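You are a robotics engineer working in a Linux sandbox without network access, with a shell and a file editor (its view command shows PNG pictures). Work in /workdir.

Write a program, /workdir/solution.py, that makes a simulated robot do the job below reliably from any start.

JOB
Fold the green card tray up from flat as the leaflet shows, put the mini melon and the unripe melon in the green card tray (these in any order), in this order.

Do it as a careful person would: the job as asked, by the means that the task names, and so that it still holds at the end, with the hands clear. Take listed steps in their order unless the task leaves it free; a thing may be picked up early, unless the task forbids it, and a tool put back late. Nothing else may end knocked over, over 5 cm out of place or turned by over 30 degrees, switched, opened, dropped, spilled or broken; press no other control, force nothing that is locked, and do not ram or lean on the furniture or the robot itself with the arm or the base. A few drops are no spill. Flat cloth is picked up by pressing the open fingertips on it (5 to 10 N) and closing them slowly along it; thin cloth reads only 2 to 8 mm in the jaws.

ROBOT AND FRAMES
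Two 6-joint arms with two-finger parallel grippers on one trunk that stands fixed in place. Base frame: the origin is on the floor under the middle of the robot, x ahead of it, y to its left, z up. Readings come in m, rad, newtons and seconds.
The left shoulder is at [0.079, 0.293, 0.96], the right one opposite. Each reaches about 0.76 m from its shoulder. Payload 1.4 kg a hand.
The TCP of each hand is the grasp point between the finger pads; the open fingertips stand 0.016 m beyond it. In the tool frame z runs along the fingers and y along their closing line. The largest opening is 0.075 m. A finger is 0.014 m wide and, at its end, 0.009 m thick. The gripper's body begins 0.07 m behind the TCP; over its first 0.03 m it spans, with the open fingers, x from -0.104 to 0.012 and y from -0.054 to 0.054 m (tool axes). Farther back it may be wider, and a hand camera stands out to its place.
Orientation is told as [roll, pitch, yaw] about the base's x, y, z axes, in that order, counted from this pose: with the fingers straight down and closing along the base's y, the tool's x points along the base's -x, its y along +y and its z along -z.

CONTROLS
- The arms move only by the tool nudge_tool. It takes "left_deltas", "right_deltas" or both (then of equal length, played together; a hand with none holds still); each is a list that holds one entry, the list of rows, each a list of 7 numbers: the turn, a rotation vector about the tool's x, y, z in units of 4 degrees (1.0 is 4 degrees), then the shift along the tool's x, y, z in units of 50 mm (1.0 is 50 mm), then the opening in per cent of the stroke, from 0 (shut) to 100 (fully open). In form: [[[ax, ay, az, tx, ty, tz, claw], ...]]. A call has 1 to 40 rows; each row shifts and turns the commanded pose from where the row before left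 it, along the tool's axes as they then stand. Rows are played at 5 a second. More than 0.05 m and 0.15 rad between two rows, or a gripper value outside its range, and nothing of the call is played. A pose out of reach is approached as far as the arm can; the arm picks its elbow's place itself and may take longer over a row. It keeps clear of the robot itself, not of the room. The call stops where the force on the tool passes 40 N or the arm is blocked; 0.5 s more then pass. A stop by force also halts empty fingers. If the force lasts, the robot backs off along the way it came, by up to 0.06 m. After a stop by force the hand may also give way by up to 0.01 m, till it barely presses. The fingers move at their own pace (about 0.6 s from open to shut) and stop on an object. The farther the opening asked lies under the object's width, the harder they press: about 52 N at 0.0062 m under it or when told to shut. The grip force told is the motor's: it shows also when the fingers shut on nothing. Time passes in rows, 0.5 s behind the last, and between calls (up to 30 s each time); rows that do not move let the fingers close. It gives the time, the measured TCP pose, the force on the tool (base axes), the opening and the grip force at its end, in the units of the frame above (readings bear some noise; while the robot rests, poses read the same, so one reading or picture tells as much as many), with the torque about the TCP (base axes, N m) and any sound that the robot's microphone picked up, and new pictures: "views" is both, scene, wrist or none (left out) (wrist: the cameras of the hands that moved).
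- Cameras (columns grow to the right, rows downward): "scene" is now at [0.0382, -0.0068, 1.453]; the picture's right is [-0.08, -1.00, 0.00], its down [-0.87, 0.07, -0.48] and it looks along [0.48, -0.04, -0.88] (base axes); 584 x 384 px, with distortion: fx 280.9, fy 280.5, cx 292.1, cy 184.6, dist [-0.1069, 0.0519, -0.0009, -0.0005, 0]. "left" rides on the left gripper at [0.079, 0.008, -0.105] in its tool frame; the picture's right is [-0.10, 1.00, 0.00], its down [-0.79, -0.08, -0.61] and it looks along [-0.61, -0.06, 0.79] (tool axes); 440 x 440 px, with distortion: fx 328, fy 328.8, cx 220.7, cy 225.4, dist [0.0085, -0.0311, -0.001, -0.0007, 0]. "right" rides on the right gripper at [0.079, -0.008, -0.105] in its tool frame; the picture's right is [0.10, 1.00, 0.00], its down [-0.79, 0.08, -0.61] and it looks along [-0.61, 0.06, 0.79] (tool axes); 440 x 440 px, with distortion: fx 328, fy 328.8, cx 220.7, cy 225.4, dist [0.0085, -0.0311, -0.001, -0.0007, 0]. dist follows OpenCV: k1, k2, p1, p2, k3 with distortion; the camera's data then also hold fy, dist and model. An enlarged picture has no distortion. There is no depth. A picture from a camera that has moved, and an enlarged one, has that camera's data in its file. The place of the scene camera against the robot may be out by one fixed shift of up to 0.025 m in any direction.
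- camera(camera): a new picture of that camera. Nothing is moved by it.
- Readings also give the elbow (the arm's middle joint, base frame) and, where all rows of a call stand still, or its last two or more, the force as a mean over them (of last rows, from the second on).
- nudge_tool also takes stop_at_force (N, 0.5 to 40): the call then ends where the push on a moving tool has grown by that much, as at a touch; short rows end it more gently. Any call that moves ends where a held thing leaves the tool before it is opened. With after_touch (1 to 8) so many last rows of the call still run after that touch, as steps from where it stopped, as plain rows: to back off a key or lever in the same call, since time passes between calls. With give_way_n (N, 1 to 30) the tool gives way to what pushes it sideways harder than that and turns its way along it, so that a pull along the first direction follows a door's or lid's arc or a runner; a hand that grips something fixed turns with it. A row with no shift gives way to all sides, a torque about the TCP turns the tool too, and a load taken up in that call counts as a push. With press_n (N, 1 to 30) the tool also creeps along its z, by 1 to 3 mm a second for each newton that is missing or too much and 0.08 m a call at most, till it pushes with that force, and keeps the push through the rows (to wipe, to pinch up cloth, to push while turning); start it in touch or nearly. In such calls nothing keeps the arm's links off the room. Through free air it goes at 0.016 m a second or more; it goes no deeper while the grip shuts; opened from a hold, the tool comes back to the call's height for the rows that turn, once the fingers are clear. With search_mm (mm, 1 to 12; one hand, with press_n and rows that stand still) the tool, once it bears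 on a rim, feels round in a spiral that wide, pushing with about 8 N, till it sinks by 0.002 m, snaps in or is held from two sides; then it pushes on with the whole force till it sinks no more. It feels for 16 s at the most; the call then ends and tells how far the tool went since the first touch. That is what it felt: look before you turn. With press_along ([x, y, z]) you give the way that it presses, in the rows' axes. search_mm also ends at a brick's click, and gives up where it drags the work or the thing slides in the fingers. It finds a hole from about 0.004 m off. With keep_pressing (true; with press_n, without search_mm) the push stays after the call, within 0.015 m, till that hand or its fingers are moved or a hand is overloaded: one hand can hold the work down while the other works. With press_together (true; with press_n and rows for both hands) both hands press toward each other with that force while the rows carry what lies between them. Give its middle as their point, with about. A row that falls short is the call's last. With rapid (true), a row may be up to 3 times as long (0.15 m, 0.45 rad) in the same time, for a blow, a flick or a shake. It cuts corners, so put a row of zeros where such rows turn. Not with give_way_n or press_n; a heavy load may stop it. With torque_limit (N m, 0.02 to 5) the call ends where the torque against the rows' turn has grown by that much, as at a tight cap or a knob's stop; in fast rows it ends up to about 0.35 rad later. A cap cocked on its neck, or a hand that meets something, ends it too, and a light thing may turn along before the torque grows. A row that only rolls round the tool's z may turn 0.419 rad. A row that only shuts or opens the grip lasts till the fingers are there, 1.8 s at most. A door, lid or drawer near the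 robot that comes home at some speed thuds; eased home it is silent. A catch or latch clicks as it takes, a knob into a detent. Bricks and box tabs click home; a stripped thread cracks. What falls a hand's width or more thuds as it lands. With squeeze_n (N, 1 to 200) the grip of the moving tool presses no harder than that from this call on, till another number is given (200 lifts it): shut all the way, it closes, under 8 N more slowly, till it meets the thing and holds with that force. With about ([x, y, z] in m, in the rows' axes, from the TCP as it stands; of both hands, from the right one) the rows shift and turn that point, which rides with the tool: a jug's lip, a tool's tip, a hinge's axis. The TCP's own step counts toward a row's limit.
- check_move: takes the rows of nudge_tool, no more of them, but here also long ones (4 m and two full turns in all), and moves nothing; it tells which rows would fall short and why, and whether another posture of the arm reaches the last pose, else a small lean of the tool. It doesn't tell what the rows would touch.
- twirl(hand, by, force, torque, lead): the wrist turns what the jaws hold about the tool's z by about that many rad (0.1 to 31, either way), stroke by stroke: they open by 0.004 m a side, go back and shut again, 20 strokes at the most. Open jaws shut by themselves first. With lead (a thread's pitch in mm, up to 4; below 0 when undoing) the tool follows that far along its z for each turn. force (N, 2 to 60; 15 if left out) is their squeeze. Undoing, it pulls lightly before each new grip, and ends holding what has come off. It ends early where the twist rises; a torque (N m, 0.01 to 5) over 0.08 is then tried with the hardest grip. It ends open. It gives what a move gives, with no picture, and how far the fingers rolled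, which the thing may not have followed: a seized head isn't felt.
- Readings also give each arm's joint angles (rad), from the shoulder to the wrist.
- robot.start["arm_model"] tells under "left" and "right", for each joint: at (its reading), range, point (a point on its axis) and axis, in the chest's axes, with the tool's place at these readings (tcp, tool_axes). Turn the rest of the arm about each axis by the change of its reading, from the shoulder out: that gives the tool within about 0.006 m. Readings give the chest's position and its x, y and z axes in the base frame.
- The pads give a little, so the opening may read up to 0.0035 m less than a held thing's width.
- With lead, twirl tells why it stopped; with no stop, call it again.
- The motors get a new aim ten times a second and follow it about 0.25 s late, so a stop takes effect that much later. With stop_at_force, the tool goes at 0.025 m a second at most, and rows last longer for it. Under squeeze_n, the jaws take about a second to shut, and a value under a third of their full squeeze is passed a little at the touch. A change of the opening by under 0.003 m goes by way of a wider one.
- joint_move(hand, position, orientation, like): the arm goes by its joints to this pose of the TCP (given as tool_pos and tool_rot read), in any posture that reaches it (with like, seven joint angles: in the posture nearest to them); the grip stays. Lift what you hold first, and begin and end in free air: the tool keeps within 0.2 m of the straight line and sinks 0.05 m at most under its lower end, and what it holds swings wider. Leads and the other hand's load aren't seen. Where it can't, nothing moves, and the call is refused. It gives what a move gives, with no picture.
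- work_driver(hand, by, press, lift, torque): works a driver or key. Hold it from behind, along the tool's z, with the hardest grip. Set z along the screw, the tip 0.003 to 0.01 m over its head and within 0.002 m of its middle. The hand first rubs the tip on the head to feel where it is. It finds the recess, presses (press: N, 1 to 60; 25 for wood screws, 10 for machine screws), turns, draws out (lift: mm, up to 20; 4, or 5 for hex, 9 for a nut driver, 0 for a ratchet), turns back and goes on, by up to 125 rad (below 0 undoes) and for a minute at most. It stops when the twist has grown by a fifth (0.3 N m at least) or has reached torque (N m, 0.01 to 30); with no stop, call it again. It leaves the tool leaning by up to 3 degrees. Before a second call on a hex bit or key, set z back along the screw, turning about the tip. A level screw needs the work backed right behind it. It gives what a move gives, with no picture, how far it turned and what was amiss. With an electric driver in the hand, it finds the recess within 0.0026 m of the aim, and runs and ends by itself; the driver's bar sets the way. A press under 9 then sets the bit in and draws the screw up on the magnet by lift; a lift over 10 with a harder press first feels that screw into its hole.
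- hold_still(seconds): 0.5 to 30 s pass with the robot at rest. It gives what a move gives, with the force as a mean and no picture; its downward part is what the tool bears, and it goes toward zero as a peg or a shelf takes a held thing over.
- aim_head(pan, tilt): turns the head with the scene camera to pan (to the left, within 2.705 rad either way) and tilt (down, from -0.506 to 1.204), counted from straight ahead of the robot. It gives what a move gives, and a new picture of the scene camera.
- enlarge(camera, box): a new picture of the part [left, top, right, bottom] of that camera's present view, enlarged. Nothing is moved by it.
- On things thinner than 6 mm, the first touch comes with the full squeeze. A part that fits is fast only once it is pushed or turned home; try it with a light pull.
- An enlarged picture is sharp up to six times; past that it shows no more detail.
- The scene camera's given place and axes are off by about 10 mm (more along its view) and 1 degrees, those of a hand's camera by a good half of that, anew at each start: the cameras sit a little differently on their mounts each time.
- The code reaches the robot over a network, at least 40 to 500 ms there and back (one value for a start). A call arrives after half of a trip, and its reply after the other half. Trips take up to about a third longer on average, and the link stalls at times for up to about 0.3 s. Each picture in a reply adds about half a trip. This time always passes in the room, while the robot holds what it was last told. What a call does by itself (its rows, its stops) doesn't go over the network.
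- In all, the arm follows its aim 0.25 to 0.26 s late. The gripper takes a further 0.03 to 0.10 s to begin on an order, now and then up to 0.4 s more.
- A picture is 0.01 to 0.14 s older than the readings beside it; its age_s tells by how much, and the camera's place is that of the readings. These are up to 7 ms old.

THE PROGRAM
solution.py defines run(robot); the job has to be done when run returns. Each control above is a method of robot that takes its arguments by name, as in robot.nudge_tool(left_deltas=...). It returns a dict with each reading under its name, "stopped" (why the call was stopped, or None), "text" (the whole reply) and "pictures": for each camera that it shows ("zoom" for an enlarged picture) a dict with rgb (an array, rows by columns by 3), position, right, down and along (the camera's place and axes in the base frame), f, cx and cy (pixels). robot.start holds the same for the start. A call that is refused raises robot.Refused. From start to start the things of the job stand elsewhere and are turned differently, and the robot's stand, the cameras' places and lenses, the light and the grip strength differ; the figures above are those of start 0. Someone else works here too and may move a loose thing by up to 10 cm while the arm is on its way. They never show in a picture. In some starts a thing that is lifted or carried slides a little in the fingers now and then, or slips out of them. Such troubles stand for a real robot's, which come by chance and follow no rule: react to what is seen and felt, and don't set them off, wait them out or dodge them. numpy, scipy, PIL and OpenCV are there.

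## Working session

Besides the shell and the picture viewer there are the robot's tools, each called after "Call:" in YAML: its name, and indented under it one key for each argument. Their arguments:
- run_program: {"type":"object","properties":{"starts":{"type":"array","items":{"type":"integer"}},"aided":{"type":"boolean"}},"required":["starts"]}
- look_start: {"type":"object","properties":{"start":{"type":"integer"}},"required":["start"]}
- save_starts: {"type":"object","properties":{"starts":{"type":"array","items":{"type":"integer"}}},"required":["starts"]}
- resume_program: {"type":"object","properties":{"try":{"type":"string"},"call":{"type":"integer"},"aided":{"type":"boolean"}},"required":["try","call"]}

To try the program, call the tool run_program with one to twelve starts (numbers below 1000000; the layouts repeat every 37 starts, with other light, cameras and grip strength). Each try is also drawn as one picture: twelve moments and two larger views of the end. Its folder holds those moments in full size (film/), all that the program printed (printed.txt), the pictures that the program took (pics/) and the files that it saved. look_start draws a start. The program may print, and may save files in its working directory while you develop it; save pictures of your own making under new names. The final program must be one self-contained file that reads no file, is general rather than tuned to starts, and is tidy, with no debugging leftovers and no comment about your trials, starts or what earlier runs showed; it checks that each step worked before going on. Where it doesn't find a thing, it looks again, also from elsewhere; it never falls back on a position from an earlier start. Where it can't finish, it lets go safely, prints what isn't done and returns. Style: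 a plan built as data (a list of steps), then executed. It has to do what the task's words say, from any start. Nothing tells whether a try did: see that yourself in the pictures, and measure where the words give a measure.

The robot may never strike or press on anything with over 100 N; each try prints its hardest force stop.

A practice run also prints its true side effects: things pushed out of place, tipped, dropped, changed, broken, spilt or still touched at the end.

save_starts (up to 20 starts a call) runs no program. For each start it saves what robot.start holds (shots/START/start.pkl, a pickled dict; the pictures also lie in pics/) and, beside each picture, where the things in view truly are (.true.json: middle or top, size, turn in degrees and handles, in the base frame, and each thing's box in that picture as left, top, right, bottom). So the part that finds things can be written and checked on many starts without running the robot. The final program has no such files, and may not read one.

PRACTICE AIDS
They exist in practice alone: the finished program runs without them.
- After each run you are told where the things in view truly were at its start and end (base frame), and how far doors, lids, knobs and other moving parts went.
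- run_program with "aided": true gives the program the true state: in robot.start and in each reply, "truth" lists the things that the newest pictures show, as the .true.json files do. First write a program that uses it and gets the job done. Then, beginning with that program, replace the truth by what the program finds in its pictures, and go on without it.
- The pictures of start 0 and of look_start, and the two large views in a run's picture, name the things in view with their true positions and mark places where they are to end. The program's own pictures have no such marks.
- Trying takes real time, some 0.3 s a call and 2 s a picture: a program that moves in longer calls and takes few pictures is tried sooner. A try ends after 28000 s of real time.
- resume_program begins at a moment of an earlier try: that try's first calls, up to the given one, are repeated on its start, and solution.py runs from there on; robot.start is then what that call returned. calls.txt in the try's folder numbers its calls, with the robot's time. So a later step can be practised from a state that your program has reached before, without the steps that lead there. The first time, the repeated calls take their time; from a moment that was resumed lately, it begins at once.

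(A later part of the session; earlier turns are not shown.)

```bash
cd /workdir && ls && wc -l src/*.py dev.py mock.py && cat mk.sh
```

```text
__pycache__
all.py
body.py
cmap.py
col.py
crop.py
dev.py
e1.py
e2.py
e3.py
e4.py
e5.py
e6.py
e7.py
e8.py
e9.py
ed.py
errs.pkl
geo.py
leaf.pkl
lib0.py
mk.sh
mock.out
mock.py
mock_all.txt
mont.py
old
p.out
pics
runs
shots
solution.py
src
start0
t.py
t1.py
t10.py
t11.py
t12.py
t13.py
t14.py
t15.py
t16.py
t2.py
t3.py
t4.py
t5.py
t6.py
t7.py
t8.py
t9.py
tab.py
top.py
tr.py
tr.sh
tr2.py
v
vlib.py
   227 src/a_arm.py
    99 src/b_tray.py
   101 src/c_rig.py
   442 src/d_plan.py
   471 src/e_see.py
   594 src/f_steps.py
   132 src/g_run.py
   112 dev.py
    69 mock.py
  2247 total
#!/bin/bash
cd /workdir; cat src/*.py "$@" > solution.py; python3 -m py_compile solution.py
```

```bash
cd /workdir && cat src/a_arm.py src/b_tray.py
```

```text
"""Folds a roll-end card tray up from its flat blank and puts two melons into it."""
from collections import Counter
from contextlib import suppress
from dataclasses import dataclass, field, replace
from functools import partial
from itertools import islice, product
from typing import Callable

import cv2
import numpy as np
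from scipy.optimize import least_squares
from scipy.spatial.transform import Rotation

# ------------------------------------------------------------------ geometry
# Vectors lie along an array's last axis, so most functions here take one item or many.

UP = np.array([0.0, 0.0, 1.0])
TOOL_DOWN = np.diag([-1.0, 1.0, -1.0])
TABLE = 0.740


class StepFailed(Exception):
    """A step could not be carried out."""


def each(values):
    """Numbers, made ready to scale as many vectors."""
    return np.asarray(values)[..., None]


def dot(a, b):
    return (a * b).sum(-1)


def length(v):
    return np.linalg.norm(v, axis=-1)


def unit(v):
    return v / each(length(v))


def turn(vector):
    """Rotation matrix of a rotation vector."""
    return cv2.Rodrigues(np.asarray(vector, float))[0]


def turn_vector(matrix):
    return Rotation.from_matrix(matrix).as_rotvec()


def heading(angle):
    return np.stack([np.cos(angle), np.sin(angle), np.zeros_like(angle)], -1)


def axes(z, x):
    """Tool axes with the fingers along z and the camera's side as near to x as can be."""
    z = unit(z)
    x = unit(x - z * each(dot(x, z)))
    return np.stack([x, np.cross(z, x), z], -1)


# ------------------------------------------------------------------ the arms

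ARMS = ("left", "right")
OTHER = {"left": "right", "right": "left"}
MIRROR = {"left": -1, "right": 1}
ARM_BASE = {"left": np.array([0.06, 0.3, 0.96]), "right": np.array([0.06, -0.3, 0.96])}
SHOULDER, UPPER_ARM, FOREARM, WRIST, ELBOW_BEND = 0.02, 0.264, 0.2523, 0.0741, 0.24
WRIST_TO_TCP = np.array([0.0441, 0.0, 0.1662])
JOINT_LOW = np.array([-2.583, -1.536, ELBOW_BEND + 0.1, -1.536, 0.035, -2.01])
JOINT_HIGH = np.array([3.019, 2.059, 3.054, 1.536, 3.107, 2.01])
JOINT_STIFFNESS = np.array([200.0, 200.0, 200.0, 20.0, 20.0, 20.0])
FINGERTIP = np.array([0.0, 0.0, 0.016])
FINGER_WIDTH, FINGER_THICKNESS, FULL_OPENING = 0.014, 0.009, 0.075


@dataclass
class Pose:
    """Place and axes of a hand's TCP, and the opening of its jaws."""
    p: np.ndarray
    R: np.ndarray
    opening: float = 0.0

    def shifted(self, by):
        return Pose(self.p + by, self.R, self.opening)

    def opened(self, opening):
        return Pose(self.p, self.R, opening)

    @property
    def tip(self):
        return self.p + self.R @ FINGERTIP


def joints_for(arm, pose):
    """The six joint angles that give a pose; not numbers where it is too far."""
    wrist = pose.p - pose.R @ WRIST_TO_TCP - ARM_BASE[arm]
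    swing = np.arctan2(wrist[..., 1], wrist[..., 0])
    out, z = heading(swing), pose.R[..., 2]
    yaw = np.arcsin(np.clip(dot(z, heading(swing + np.pi / 2)), -1, 1))
    pitch = np.arctan2(dot(z, out), z[..., 2]) % (2 * np.pi)
    ahead = dot(wrist, out) - SHOULDER - WRIST * np.sin(pitch)
    above = wrist[..., 2] - WRIST * np.cos(pitch)
    cosine = (ahead ** 2 + above ** 2 - UPPER_ARM ** 2 - FOREARM ** 2) / (2 * UPPER_ARM * FOREARM)
    elbow = np.arccos(np.where(np.abs(cosine) <= 1, cosine, np.nan))
    shoulder = np.arctan2(ahead, above) - np.arctan2(FOREARM * np.sin(elbow), UPPER_ARM + FOREARM * cosine)
    unrolled = out * each(np.cos(pitch)) - UP * each(np.sin(pitch))
    roll = np.arctan2(-dot(unrolled, pose.R[..., 1]), dot(unrolled, pose.R[..., 0]))
    m = MIRROR[arm]
    return np.stack([m * swing, shoulder, elbow + ELBOW_BEND, pitch - shoulder - elbow - ELBOW_BEND,
                     np.pi / 2 - m * yaw, m * roll], -1)


def joint_room(q):
    """How far the nearest joint is from the end of its range."""
    return np.nan_to_num(np.minimum(q - JOINT_LOW, JOINT_HIGH - q).min(-1), nan=-1.0)


def spare_reach(q):
    """About how much farther the arm could stretch."""
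    return 0.0645 * ((q[..., 2] - ELBOW_BEND) ** 2 - (JOINT_LOW[2] - ELBOW_BEND) ** 2)


def chain(arm, q, opening=0.0):
    """The pose at these joint angles, with a point on each joint's axis and the axes."""
    m, q = MIRROR[arm], np.moveaxis(q, -1, 0)
    out, side = heading(m * q[0]), heading(m * q[0] + np.pi / 2)

    def link(angle):
        return out * each(np.sin(angle)) + UP * each(np.cos(angle))

    pitch, yaw, roll = q[1] + q[2] + q[3], each(m * (np.pi / 2 - q[4])), each(m * q[5])
    shoulder = ARM_BASE[arm] + SHOULDER * out
    elbow = shoulder + UPPER_ARM * link(q[1])
    wrist = elbow + FOREARM * link(q[1] + q[2] - ELBOW_BEND)
    centre = wrist + WRIST * link(pitch)
    unrolled, z = link(pitch + np.pi / 2), link(pitch) * np.cos(yaw) + side * np.sin(yaw)
    R = axes(z, unrolled * np.cos(roll) + np.cross(z, unrolled) * np.sin(roll))
    return (Pose(centre + R @ WRIST_TO_TCP, R, opening),
            np.stack([shoulder - SHOULDER * out, shoulder, elbow, wrist, centre, centre]),
            np.stack([m * np.cross(out, side), side, side, side, m * unrolled, m * z]))


def pushing_joints(arm, pose, force):
    """The aim under which the soft joints hold this pose and push with the fingertips."""
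    q = joints_for(arm, pose)
    _, points, directions = chain(arm, q)
    return q + np.moveaxis(dot(directions, np.cross(pose.tip - points, force)), 0, -1) / JOINT_STIFFNESS


def pushing(arm, pose, force):
    q = pushing_joints(arm, pose, force)
    return pose if np.isnan(q).any() else chain(arm, q, pose.opening)[0]


def raised(arm, q, height):
    """Joint angles on the way up till the fingertips are this high: straight up, else by the shoulder alone."""
    way, pose = [q], chain(arm, q)[0]
    while pose.tip[2] < height and len(way) < 12:
        q = joints_for(arm, pose.shifted(UP * 0.025))
        way.append(q if joint_room(q) > 0.05 else way[-1] - [0, 0.05, 0, 0, 0, 0])
        pose = chain(arm, way[-1])[0]
    return way


def joint_way(corners):
    """Joint angles in small steps along straight lines between the corners."""
    way = [corners[0]]
    for a, b in zip(corners, corners[1:]):
        count = int(np.ceil(np.abs((b - a) / [0.08, 0.08, 0.1, 0.12, 0.12, 0.13]).max()))
        way += [a + (b - a) * (k + 1) / count for k in range(count)]
    return np.array(way)


def ball_row(start, end, radius, count):
    centres = np.linspace(start, end, count, axis=-2)
    return np.concatenate([centres, np.full_like(centres[..., :1], radius)], -1)


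FINGER_BALLS = np.vstack([ball_row((0, 0.0045, 0.010), (0, 0.0045, -0.012), 0.007, 3),
                          ball_row((-0.008, 0.0085, -0.025), (-0.008, 0.0135, -0.06), 0.014, 3),
                          ball_row((-0.02, 0.0075, -0.018), (-0.09, 0.0135, -0.06), 0.012, 5)])
HAND_BALLS = np.vstack([FINGER_BALLS, FINGER_BALLS * [1, -1, 1, 1],
                        *(ball_row((-0.089, y, -0.085), (-0.003, y, -0.085), 0.017, 5) for y in (-0.039, 0, 0.039)),
                        ball_row((0.02, 0, -0.1), (0.06, 0, -0.105), 0.008, 4), [[0.083, 0, -0.11, 0.02]],
                        ball_row((-0.044, 0, -0.11), (-0.044, 0, -0.166), 0.036, 3)])
FINGERS_END, HAND_END = 2 * len(FINGER_BALLS), len(HAND_BALLS)
BALL_SIDES = np.sign(HAND_BALLS[:, 1]) * (np.arange(HAND_END) < FINGERS_END)


def arm_balls(arm, q, opening):
    """Balls (x, y, z, radius) that fill the arm: first the fingers, then the hand's body and the links."""
    pose, (_, shoulder, elbow, wrist, centre, _), directions = chain(arm, q)
    local = HAND_BALLS[:, :3] + each(each(opening) * BALL_SIDES) * [0, 0.5, 0]
    hand = pose.p[..., None, :] + local @ np.swapaxes(pose.R, -1, -2)
    along = unit(wrist - elbow)
    knee = elbow + 0.06 * (along * np.sin(ELBOW_BEND) + np.cross(along, directions[1]) * np.cos(ELBOW_BEND))
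    return np.concatenate([np.concatenate([hand, np.ones_like(hand[..., :1]) * HAND_BALLS[:, 3:]], -1),
                           ball_row(centre, centre - 0.072 * MIRROR[arm] * directions[4], 0.036, 3),
                           ball_row(centre, wrist, 0.04, 3), ball_row(wrist, knee, 0.04, 8),
                           ball_row(knee, elbow, 0.051, 2), ball_row(elbow, shoulder, 0.04, 7)], -2)


def ball_gaps(a, b):
    """The gap of each ball in a to each in b."""
    square = each(dot(a[..., :3], a[..., :3])) + dot(b[:, :3], b[:, :3]) - 2 * a[..., :3] @ b[:, :3].T
    return np.sqrt(np.maximum(square, 0)) - a[..., 3:] - b[:, 3]


def gap_between(a, b):
    """The least gap of each set of balls in a to the set b."""
    return ball_gaps(a, b).min((-2, -1))


def overhang(R, lead):
    """The angle by which the leading side of the shut fingers hangs over; a card's edge sticks under it."""
    edges = R @ np.array([(x, y, -1) for x in (0, -1) for y in (-0.27, 0.27)]).T
    return np.arctan2(lead @ edges, UP @ edges).max(-1)


def touching(point, R, lead, thickness):
    """The pose in which a fingertip this thick reaches down to a point's height and, along lead, just up to it."""
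    below, ahead = (each(np.abs(way @ R[..., :2]) @ [FINGER_WIDTH / 2, thickness / 2]) for way in (UP, lead))
    return Pose(point - R @ FINGERTIP + UP * below - lead * ahead, R, np.zeros(R.shape[:-2]))


# ------------------------------------------------------------------ the tray
# Tray axes: u along its length, v across, h up. A side is -1 or +1 along u (an end) or v (a long wall).

CARD = 0.003
SIDES = (-1, 1)
HALF_LENGTH, HALF_WIDTH, EAR_HINGE = 0.1233, 0.069, 0.120
WALL, OUTER, STRIP, INNER = 0.0634, 0.063, 0.0068, 0.0595
EAR_OUTLINE = np.array([(0, 0.0025), (0.062, 0.0025), (0.062, 0.047), (0.039, 0.059), (0, 0.0617)])
KEPT_SHARE = 0.6  # of the angle to which a crease is held for a while
CREASES = ([("wall", s) for s in SIDES] + [("ear", e, s) for e in SIDES for s in SIDES]
           + [(name, e) for name in ("outer", "inner") for e in SIDES])


def rectangle(depth, half_width):
    return np.array([(0, -half_width), (depth, -half_width), (depth, half_width), (0, half_width)])


@dataclass
class Tray:
    """Place of the tray and the angle of each crease; "inner" is the sum of an end wall's two top creases."""
    x: float
    y: float
    yaw: float
    angles: dict = field(default_factory=lambda: dict.fromkeys(CREASES, 0.0))

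    @classmethod
    def of(cls, numbers):
        return cls(*numbers[:3], dict(zip(CREASES, numbers[3:])))

    def numbers(self):
        return np.array([self.x, self.y, self.yaw, *(self.angles[crease] for crease in CREASES)])

    def way(self, u, v, h=0.0):
        c, s = np.cos(self.yaw), np.sin(self.yaw)
        return np.array([c * u - s * v, s * u + c * v, h])

    def at(self, u, v, h=0.0):
        return self.way(u, v, h) + [self.x, self.y, TABLE]

    def local(self, point):
        d = point - self.at(0, 0)
        return np.array([d @ self.way(1, 0), d @ self.way(0, 1), d[2]])

    def folded(self, changes):
        return Tray(self.x, self.y, self.yaw, {**self.angles, **changes})

    def degrees(self, *crease):
        return np.degrees(self.angles[crease])

    def distance_to(self, other):
        """About how far the corners of the floor lie from the other's."""
        return np.hypot(self.x - other.x, self.y - other.y) + 0.12 * abs(self.yaw - other.yaw)

    def toward(self, goal, share):
        here = np.array([self.x, self.y, self.yaw])
        return Tray(*here + share * (np.array([goal.x, goal.y, goal.yaw]) - here), self.angles)

    def swung(self, u, spin):
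        """The tray, turned about a point on its middle line."""
        x, y, _ = self.at(u, 0) - turn(UP * spin) @ self.way(u, 0)
        return Tray(x, y, self.yaw + spin, self.angles)

    def panels(self):
        """For each panel: a point on its hinge, the way away from the hinge, the way along it, and its outline."""
        found = {"floor": (self.at(-HALF_LENGTH, 0, CARD / 2), self.way(1, 0), self.way(0, 1),
                           rectangle(2 * HALF_LENGTH, HALF_WIDTH))}
        for s in SIDES:
            angle = self.angles["wall", s]
            rising, inward = self.way(0, s * np.cos(angle), np.sin(angle)), self.way(0, -s * np.sin(angle), np.cos(angle))
            hinge = self.at(0, s * HALF_WIDTH, CARD / 2)
            found["wall", s] = hinge, rising, self.way(1, 0), rectangle(WALL, EAR_HINGE)
            for e in SIDES:
                angle = self.angles["ear", e, s]
                found["ear", e, s] = (hinge + self.way(e * EAR_HINGE, 0),
                                      self.way(e, 0) * np.cos(angle) + inward * np.sin(angle), rising, EAR_OUTLINE)
        for e in SIDES:
            hinge, angle = self.at(e * HALF_LENGTH, 0, CARD / 2), self.angles["outer", e]
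            for name, depth, half in (("outer", OUTER, 0.0705), ("strip", STRIP, 0.0645), ("inner", INNER, 0.0645)):
                rising = self.way(e * np.cos(angle), 0, np.sin(angle))
                found[name, e] = hinge, rising, self.way(0, 1), rectangle(depth, half)
                hinge, angle = hinge + depth * rising, angle + self.angles["inner", e] / 2
        return found

    def corners(self):
        return np.vstack([hinge + outline @ [rising, along] for hinge, rising, along, outline in self.panels().values()])

    def room_for(self, balls, ignoring=()):
        """Each ball's gap to the nearest panel that is not ignored."""
        gaps = []
        for name, (hinge, rising, along, outline) in self.panels().items():
            if name not in ignoring:
                local = (balls[..., :3] - hinge) @ np.column_stack([rising, along, np.cross(rising, along)])
                gaps.append(length(local - np.clip(local, [*outline.min(0), 0], [*outline.max(0), 0])))
        return np.min(gaps, 0) - balls[..., 3] - CARD / 2


PLACE_FOR_WALLS, PLACE_FOR_ENDS = Tray(0.41, 0.08, np.radians(-55)), Tray(0.42, 0.03, np.radians(-80))  # where the arms work best
```

```bash
cd /workdir && cat src/c_rig.py; sed -n 1,230p src/d_plan.py
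```

```text
# ------------------------------------------------------------------ the robot

ROW_SHIFT, ROW_TURN, ROWS_A_CALL = 0.045, 0.135, 40


def numbers(values):
    return [float(value) for value in values]


class Rig:
    """The robot, its newest readings, and the pose that each hand was last told."""

    def __init__(self, robot):
        self.robot, self.reply, self.clicks = robot, robot.start, 0
        self.told = {arm: self.pose(arm) for arm in ARMS}
        self.unsure = set(ARMS)

    def pose(self, arm):
        R = Rotation.from_euler("xyz", self.reply[arm + "_tool_rot"]).as_matrix() @ TOOL_DOWN
        return Pose(np.array(self.reply[arm + "_tool_pos"]), R, self.reply[arm + "_gripper_width"])

    def joints(self, arm):
        return np.delete(self.reply[arm + "_joint angles"], 2)

    def load(self, arm):
        """The upward force on a hand."""
        return self.reply[arm + "_wrist_force"][2]

    def balls(self, arm):
        return arm_balls(arm, self.joints(arm), self.pose(arm).opening)

    def all_balls(self):
        return np.vstack([self.balls(arm) for arm in ARMS])

    def call(self, control, **arguments):
        try:
            self.reply = {**self.reply, "stopped": None, "heard": "", **getattr(self.robot, control)(**arguments)}
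        except self.robot.Refused as refusal:
            raise StepFailed(f"{control} was refused: {refusal}") from None
        self.clicks += str(self.reply["heard"]).count("click")
        return self.reply

    def play(self, arm, goals, step=ROW_SHIFT, **options):
        """Takes a hand through the poses in straight lines, and tells whether it was stopped."""
        poses = [self.told[arm]]
        for goal in goals:
            start = poses[-1]
            shift, spin = goal.p - start.p, turn_vector(start.R.T @ goal.R)
            count = int(np.ceil(max(np.linalg.norm(shift) / step, np.linalg.norm(spin) / ROW_TURN, 1)))
            poses += [Pose(start.p + t * shift, start.R @ turn(t * spin), start.opening + t * (goal.opening - start.opening))
                      for t in np.arange(1, count + 1) / count]
        rows = [numbers([*turn_vector(a.R.T @ b.R) / np.radians(4), *a.R.T @ (b.p - a.p) / 0.05,
                         np.clip(100 * b.opening / FULL_OPENING, 0, 100)]) for a, b in zip(poses, poses[1:])]
        for first in range(0, len(rows), ROWS_A_CALL):
            if self.call("nudge_tool", **{arm + "_deltas": [rows[first:first + ROWS_A_CALL]]}, **options)["stopped"]:
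                self.told[arm] = self.pose(arm).opened(poses[min(first + ROWS_A_CALL, len(rows))].opening)
                self.unsure.update(ARMS)
                return True
        self.told[arm] = poses[-1]
        return False

    def move(self, arm, goals, step=ROW_SHIFT, **options):
        """The same, for a way on which nothing should stop the hand."""
        if self.play(arm, goals, step, **options):
            raise StepFailed(f"the {arm} hand was stopped: {self.reply['stopped']}")

    def astray(self, arm):
        """Whether a hand in free air is off its aim, as after rows that the robot left out."""
        pose, told = self.pose(arm), self.told[arm]
        return length(pose.p - told.p) > 0.008 or length(turn_vector(pose.R.T @ told.R)) > 0.05

    def resettle(self, arm):
        """After a stop or a press the robot's own aim for the hand is not known; this sets it anew, in free air."""
        if arm in self.unsure or self.astray(arm):
            self.told[arm] = pose = self.pose(arm).opened(self.told[arm].opening)
            with suppress(StepFailed):
                self.call("joint_move", hand=arm, position=numbers(pose.p), like=self.reply[arm + "_joint angles"],
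                          orientation=numbers(Rotation.from_matrix(pose.R @ TOOL_DOWN).as_euler("xyz")))
                self.unsure.discard(arm)

    def touch_down(self, arm, pose, above):
        """Lowers a hand toward a pose and on, till it bears on something; gives the height of the touch, if any."""
        self.move(arm, [pose.shifted(UP * above)], step=0.01)
        free = min(self.load(arm), 2.5)
        for depth in np.arange(0.008 - above, 0.016, 0.005):
            self.move(arm, [pose.shifted(-UP * depth)], step=0.005)
            if self.load(arm) > free + 4:
                return self.pose(arm).p[2] + 0.25 * (self.pose(arm).p[2] - self.told[arm].p[2] - 0.0015)
        return None

    def bear_down(self, arm, force):
        """A hand that touches presses straight down, by stages so as not to overshoot, and keeps on till it is moved."""
        for stage in (*np.arange(max(self.load(arm), 0) + 9, force - 3, 8), force):
            self.play(arm, [self.told[arm]] * 5, press_n=float(stage), keep_pressing=True, press_along=numbers(-self.told[arm].R[2]))
            self.told[arm] = self.pose(arm).opened(self.told[arm].opening)
        self.unsure.add(arm)

    def wait(self, seconds):
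        self.call("hold_still", seconds=seconds)


# ------------------------------------------------------------------ strokes, and postures for them

DEPTH = 0.015  # how far a fingertip reaches past the edge of the card that it pushes
ARM_GAP = 0.04  # by the balls; any nearer and the robot holds its arms apart
SHOULDER_PLATE = np.array([[-0.2, -0.45, 0.84], [0.165, 0.45, 0.895]])
MELON_LONG, MELON_WIDE = 0.0395, 0.027  # half axes
EAR_AIM, ROLLED, ROLLED_BEFORE = 158, 152, 88  # degrees
SPARE_WAYPOINTS = 4
NO_SHIFT = [(np.zeros(3), 0)]
LEADING_ROLLS = [(90, 0), (120, 0.1), (150, 0.1), (180, 0), (210, 0.1), (240, 0.1), (270, 0)]


@dataclass
class Waypoint:
    """Where the shut fingertips meet the card, the way they lead, and their push on it."""
    point: np.ndarray
    lead: np.ndarray = field(default_factory=lambda: np.zeros(3))
    force: np.ndarray = field(default_factory=lambda: np.zeros(3))

    def pose(self, R):
        return touching(self.point, R, self.lead, 2 * FINGER_THICKNESS)


@dataclass
class Pinch(Waypoint):
    """The same for one finger, while the other stands so far outward, to back a wall from outside."""
    span: float = 0.0

    def pose(self, R):
        finger, outward = touching(self.point, R, self.lead, FINGER_THICKNESS), -self.lead
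        across = R[..., 1] * each(np.sign(R[..., 1] @ outward))
        pad = finger.tip + across * FINGER_THICKNESS / 2
        corner = FINGER_WIDTH / 2 * np.abs(R[..., 0] @ outward) + DEPTH * np.maximum(R[..., 2] @ outward, 0)
        opening = np.clip((self.span + corner - (pad - self.point) @ outward) / (across @ outward), 0, FULL_OPENING)
        return Pose(finger.p + across * each(FINGER_THICKNESS + opening) / 2, R, opening)


@dataclass
class Grip(Waypoint):
    """The jaws round a point, or so far short of it; what they hold has turned by spin since the stroke began."""
    opening: float = 0.0
    short: float = 0.0
    spin: float = 0.0

    def pose(self, R):
        R = turn(UP * self.spin) @ R
        return Pose(self.point - R[..., 2] * self.short, R, np.full(R.shape[:-2], self.opening))


@dataclass
class Grasp(Grip):
    """The same round a melon with this long axis. A lower finger passes close by it, to keep off the ground."""
    axis: np.ndarray = None

    def pose(self, R):
        width = 2 * np.sqrt(MELON_WIDE ** 2 + (MELON_LONG ** 2 - MELON_WIDE ** 2) * (R[..., 1] @ self.axis) ** 2)
        bias = np.maximum((self.opening - width) / 2 - 0.005, 0) * np.clip(R[..., 2, 1] / 0.6, -1, 1)
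        return Pose(super().pose(R).p + R[..., 1] * each(bias), R, np.maximum(self.opening, width))


@dataclass
class Stroke:
    """One push on a panel, and the ways to set the hand for it, each a list of (choice, cost).

    Shifts move the whole path; leans tilt the top of the hand outward and sideways; rolls turn its camera
    side from outward, in degrees. The hand keeps clear of the trays, but for the panels that it touches.
    The toll is a further cost, of the tool's axes; the slack is the reach that the arm should have to spare.
    """
    path: list
    outward: np.ndarray
    shifts: list
    back_leans: list
    side_leans: list
    rolls: list
    trays: list
    touches: tuple = ()
    margin: float = 0.002
    toll: Callable = lambda R: 0
    slack: float = 0.015

    def options(self):
        choices = list(product(self.shifts, self.back_leans, self.side_leans, self.rolls))
        shift, back, side, roll = (np.array([choice[k][0] for choice in choices]) for k in range(4))
        along, roll = np.cross(UP, self.outward), each(np.radians(roll))
        R = axes(-UP - each(back) * self.outward - each(side) * along, self.outward * np.cos(roll) + along * np.sin(roll))
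        return R, shift, np.array([sum(cost for _, cost in choice) for choice in choices], float) + self.toll(R)


@dataclass
class Posture:
    """An arm's way to do a stroke: the tool's axes, and the shift of the path."""
    arm: str
    R: np.ndarray
    shift: np.ndarray
    path: list

    def shifted(self, by):
        return replace(self, shift=self.shift + by)

    def pose(self, index):
        return self.path[index].pose(self.R).shifted(self.shift)

    def ends(self):
        return [self.pose(0), self.pose(-1)]

    def aims(self):
        return [pushing(self.arm, self.pose(index), way.force) for index, way in enumerate(self.path)]


def both_ways(*choices):
    return sorted({(s * value, cost) for value, cost in choices for s in SIDES})


def along_hinge(outward, *choices):
    return [(np.cross(UP, outward) * place, cost) for place, cost in both_ways(*choices)]


def hold_down(tray, spots, toward, trays):
    """The holding hand presses on the floor, best pointing a little toward the other hand's push."""
    return Stroke([Waypoint(tray.at(0, 0, CARD))], -toward, [(tray.way(u, v), cost) for u, v, cost in spots],
                  [(0.22, 0), (0.1, 0.5), (-0.05, 1.2)], both_ways((0, 0), (0.15, 0.3)),
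                  [(roll, 0) for roll in range(0, 360, 30)], trays, margin=0.016)


def wall_hold(tray, side, trays):
    spots = [(u, -v * side, 8 * v) for u in (-0.085, -0.045, 0.0, 0.045, 0.085) for v in (0.0, 0.013, 0.026)]
    return hold_down(tray, spots, tray.way(0, side), trays)


def end_hold(tray, end, trays):
    return hold_down(tray, [(-end * u, 0, 60 * u * u) for u in (0, 0.04, 0.08)], tray.way(end, 0), trays)


def floor_slide(points, shifts):
    """The fingertips on the floor draw the flat tray along. The soft wrist trails, so they are sent a little farther."""
    path = [Waypoint(point) for point in (*points, points[-1] + 0.024 * unit(points[-1] - points[-2]))]
    return Stroke(path, unit(points[-1] - points[0]), shifts, [(0, 0.1), (0.14, 0), (0.27, 0.4), (-0.12, 0.7)],
                  both_ways((0, 0), (0.14, 0.2), (0.27, 0.6)), [(roll, 0) for roll in range(0, 360, 45)], [])


def floor_drag(tray, goal):
    return floor_slide(np.linspace(tray.at(0, 0, CARD), goal.at(0, 0, CARD), 4), [(tray.way(u, 0), abs(u) * 4) for u in (-0.08, -0.04, 0, 0.04, 0.08)])


def floor_swing(tray, pivot, spin):
    """One hand alone cannot turn the flat tray; it takes one end of the floor round while the other hand pins the other."""
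    return floor_slide([tray.swung(pivot, t * spin).at(-pivot, 0, CARD) for t in np.linspace(0, 1, 6)], NO_SHIFT)


def wall_carry(tray, goal, side):
    """The jaws on a standing wall slide and turn the tray; they lean inward, which leaves the crease as it is."""
    path = [Grip(tray.toward(goal, t).at(0, side * HALF_WIDTH, WALL - 0.006), spin=t * (goal.yaw - tray.yaw), opening=0.04)
            for t in np.linspace(0, 1, 9)]
    return Stroke(path, tray.way(0, side), NO_SHIFT, [(-0.08, 0), (-0.16, 0.4)], both_ways((0, 0), (0.2, 0.1), (0.4, 0.4)),
                  [(90, 0), (270, 0)], [])


def edge_lift(tray, crease, inland):
    """The first lift of a flat panel. The fingertips press level on its cut edge, about as hard as would buckle it,
    so that little friction is needed to carry the edge up. They need either table under them or none near."""
    kind, side = crease
    if kind == "wall":
        outward, hinge, reach, presses, top = tray.way(0, side), tray.at(0, side * HALF_WIDTH), WALL, [12, 12.5, 12, 9], 50
        shifts, touches, care = along_hinge(outward, (0, 0), (0.025, 0), (0.05, 0), (0.08, 0)), (crease,), 1
    else:
        outward, hinge, reach, presses, top = tray.way(side, 0), tray.at(side * HALF_LENGTH, 0), OUTER + STRIP + INNER, [9, 5, 4, 4], 40
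        shifts, touches, care = along_hinge(outward, (0, 0)), (("inner", side), ("outer", side)), 0.2
    shifts = [(shift, care * np.interp(inland(hinge + reach * outward + shift), [-0.04, -0.02, 0.01, 0.02, 0.035], [1.3, 3, 3, 0.8, 0]))
              for shift, _ in shifts]
    path = [Waypoint(hinge + reach * outward * np.cos(a) + UP * (reach * np.sin(a) - np.interp(a, [0.3, 1.0], [0, 0.008])), -outward,
                     UP * np.interp(a, [0, 0.15], [0, 1.5]) - outward * np.interp(a, [0, 0.35, 0.6, 1.0], presses))
            for a in np.radians(np.linspace(0, top, 13))]
    return Stroke(path, outward, shifts, [(-0.1, 0), (-0.2, 0.8)], both_ways((0, 0), (0.13, 0.2), (0.26, 0.6)),
                  [(90, 0), (270, 0)], [tray], touches)


def wall_fold(tray, side):
    """A long wall is pushed up and on over, nearly onto the floor; the last waypoints are to spare."""
    outward, hinge, first, path = tray.way(0, side), tray.at(0, side * HALF_WIDTH), tray.angles["wall", side], []
    for a in (*np.linspace(first, np.radians(148), 20), *np.radians(148 + 4 * np.arange(1, SPARE_WAYPOINTS + 1))):
        if a < np.pi / 2:
            out, height = WALL * np.cos(a) + CARD / 2 * np.sin(a), max(0.002, WALL * np.sin(a) - np.interp(a, [1.1, 1.5], [0.018, DEPTH]))
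        else:
            out, height = (WALL - DEPTH) * np.cos(a) + CARD / 2 * np.sin(a), (WALL - DEPTH) * np.sin(a) + CARD / 2 * (1 - np.cos(a))
        edgewise, across = np.interp(a, [0.6, 1.2], [7, 0]), np.interp(a - first, [0, 0.3], [0, 7])
        force = UP * (across * np.cos(a) - edgewise * np.sin(a)) - outward * (edgewise * np.cos(a) + across * np.sin(a))
        path.append(Waypoint(hinge + outward * out + UP * height, -outward, force))
    return Stroke(path, outward, along_hinge(outward, (0, 0), (0.035, 0), (0.07, 0), (0.1, 0.2)),
                  [(0.24, 0), (0.1, 0), (-0.05, 0.2), (-0.18, 0.6)], both_ways((0, 0), (0.2, 0.1), (0.4, 0.5)), LEADING_ROLLS,
                  [tray, *(tray.folded({("wall", side): np.radians(angle)}) for angle in (90, 120, 150))], (("wall", side), ("ear", -1, side), ("ear", 1, side)),
                  toll=lambda R: 16 * np.maximum(overhang(R, -outward) - 0.03, 0) ** 2)


def ear_turn(tray, end, side):
    """An ear is taken nearly onto its long wall; one that was there before and sprang back too far is taken farther.
    The push begins low and far out, or the wall would tip and dig the ear into the flap."""
    crease, path = ("ear", end, side), []
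    first = tray.degrees(*crease)
    last = EAR_AIM if first < 45 else min(EAR_AIM + (85 - first) / KEPT_SHARE, 168)
    for angle in np.linspace(first, last, int(abs(last - first) / 8) + 3):
        radius, height = (np.interp(angle, [20, 90], values) for values in ([0.05, 0.04], [0.032, 0.047]))
        hinge, away, rising, _ = tray.folded({crease: np.radians(angle)}).panels()[crease]
        lead = unit(np.cross(UP, away)) * -end * side
        path.append(Waypoint(hinge + away * radius + rising * height - lead * CARD / 2, lead, lead * np.interp(angle - first, [0, 23], [0, 3])))
    return Stroke(path, tray.way(end, 0), NO_SHIFT, both_ways((0, 0), (0.17, 0.1), (0.34, 0.4)),
                  [(0, 0), (end * side * 0.17, 0.3), (end * side * 0.34, 1.0)],
                  [(180 - end * side * twist, abs(twist - 10) / 40) for twist in (-30, -15, 0, 15, 30, 45)], [tray], (crease, ("wall", side)))


def wall_nudge(tray, side):
    """A long wall that has sagged is pushed upright, till its ears touch the floor."""
    outward, hinge = tray.way(0, side), tray.at(0, side * HALF_WIDTH, CARD / 2)
    path = [Waypoint(hinge + (WALL - DEPTH) * UP * np.sin(a) + outward * (WALL * np.cos(a) + CARD / 2), -outward, -outward * push)
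            for a, push in np.linspace((tray.angles["wall", side], 0), (np.radians(95), 3), 5)]
    return Stroke(path, outward, along_hinge(outward, (0.03, 0), (0.065, 0), (0.1, 0)), both_ways((0, 0), (0.17, 0.1), (0.34, 0.4)),
                  both_ways((0, 0), (0.2, 0.1), (0.4, 0.5)), LEADING_ROLLS, [tray], (("wall", side), ("ear", -1, side), ("ear", 1, side)))


def flap_raise(tray, end):
    """An end flap is pushed up by its free edge until the outer wall stands against the ears."""
    outward, hinge, path = tray.way(end, 0), tray.at(end * HALF_LENGTH, 0), []
    first = np.array([tray.angles["outer", end], tray.angles["inner", end]])
    last = np.array([np.radians(92), max(first[1], np.radians(35))])
    for t in np.linspace(0, 1, 20):
        outer, inner = first + t * (last - first)
        start, rising, _, _ = tray.folded({("outer", end): outer, ("inner", end): inner}).panels()["inner", end]
        edge = start + INNER * rising
        out, height = (edge - hinge) @ outward, edge[2] - TABLE - 0.017
        if rising @ outward < 0:
            out -= 0.017 * (rising @ outward) / rising[2]
```

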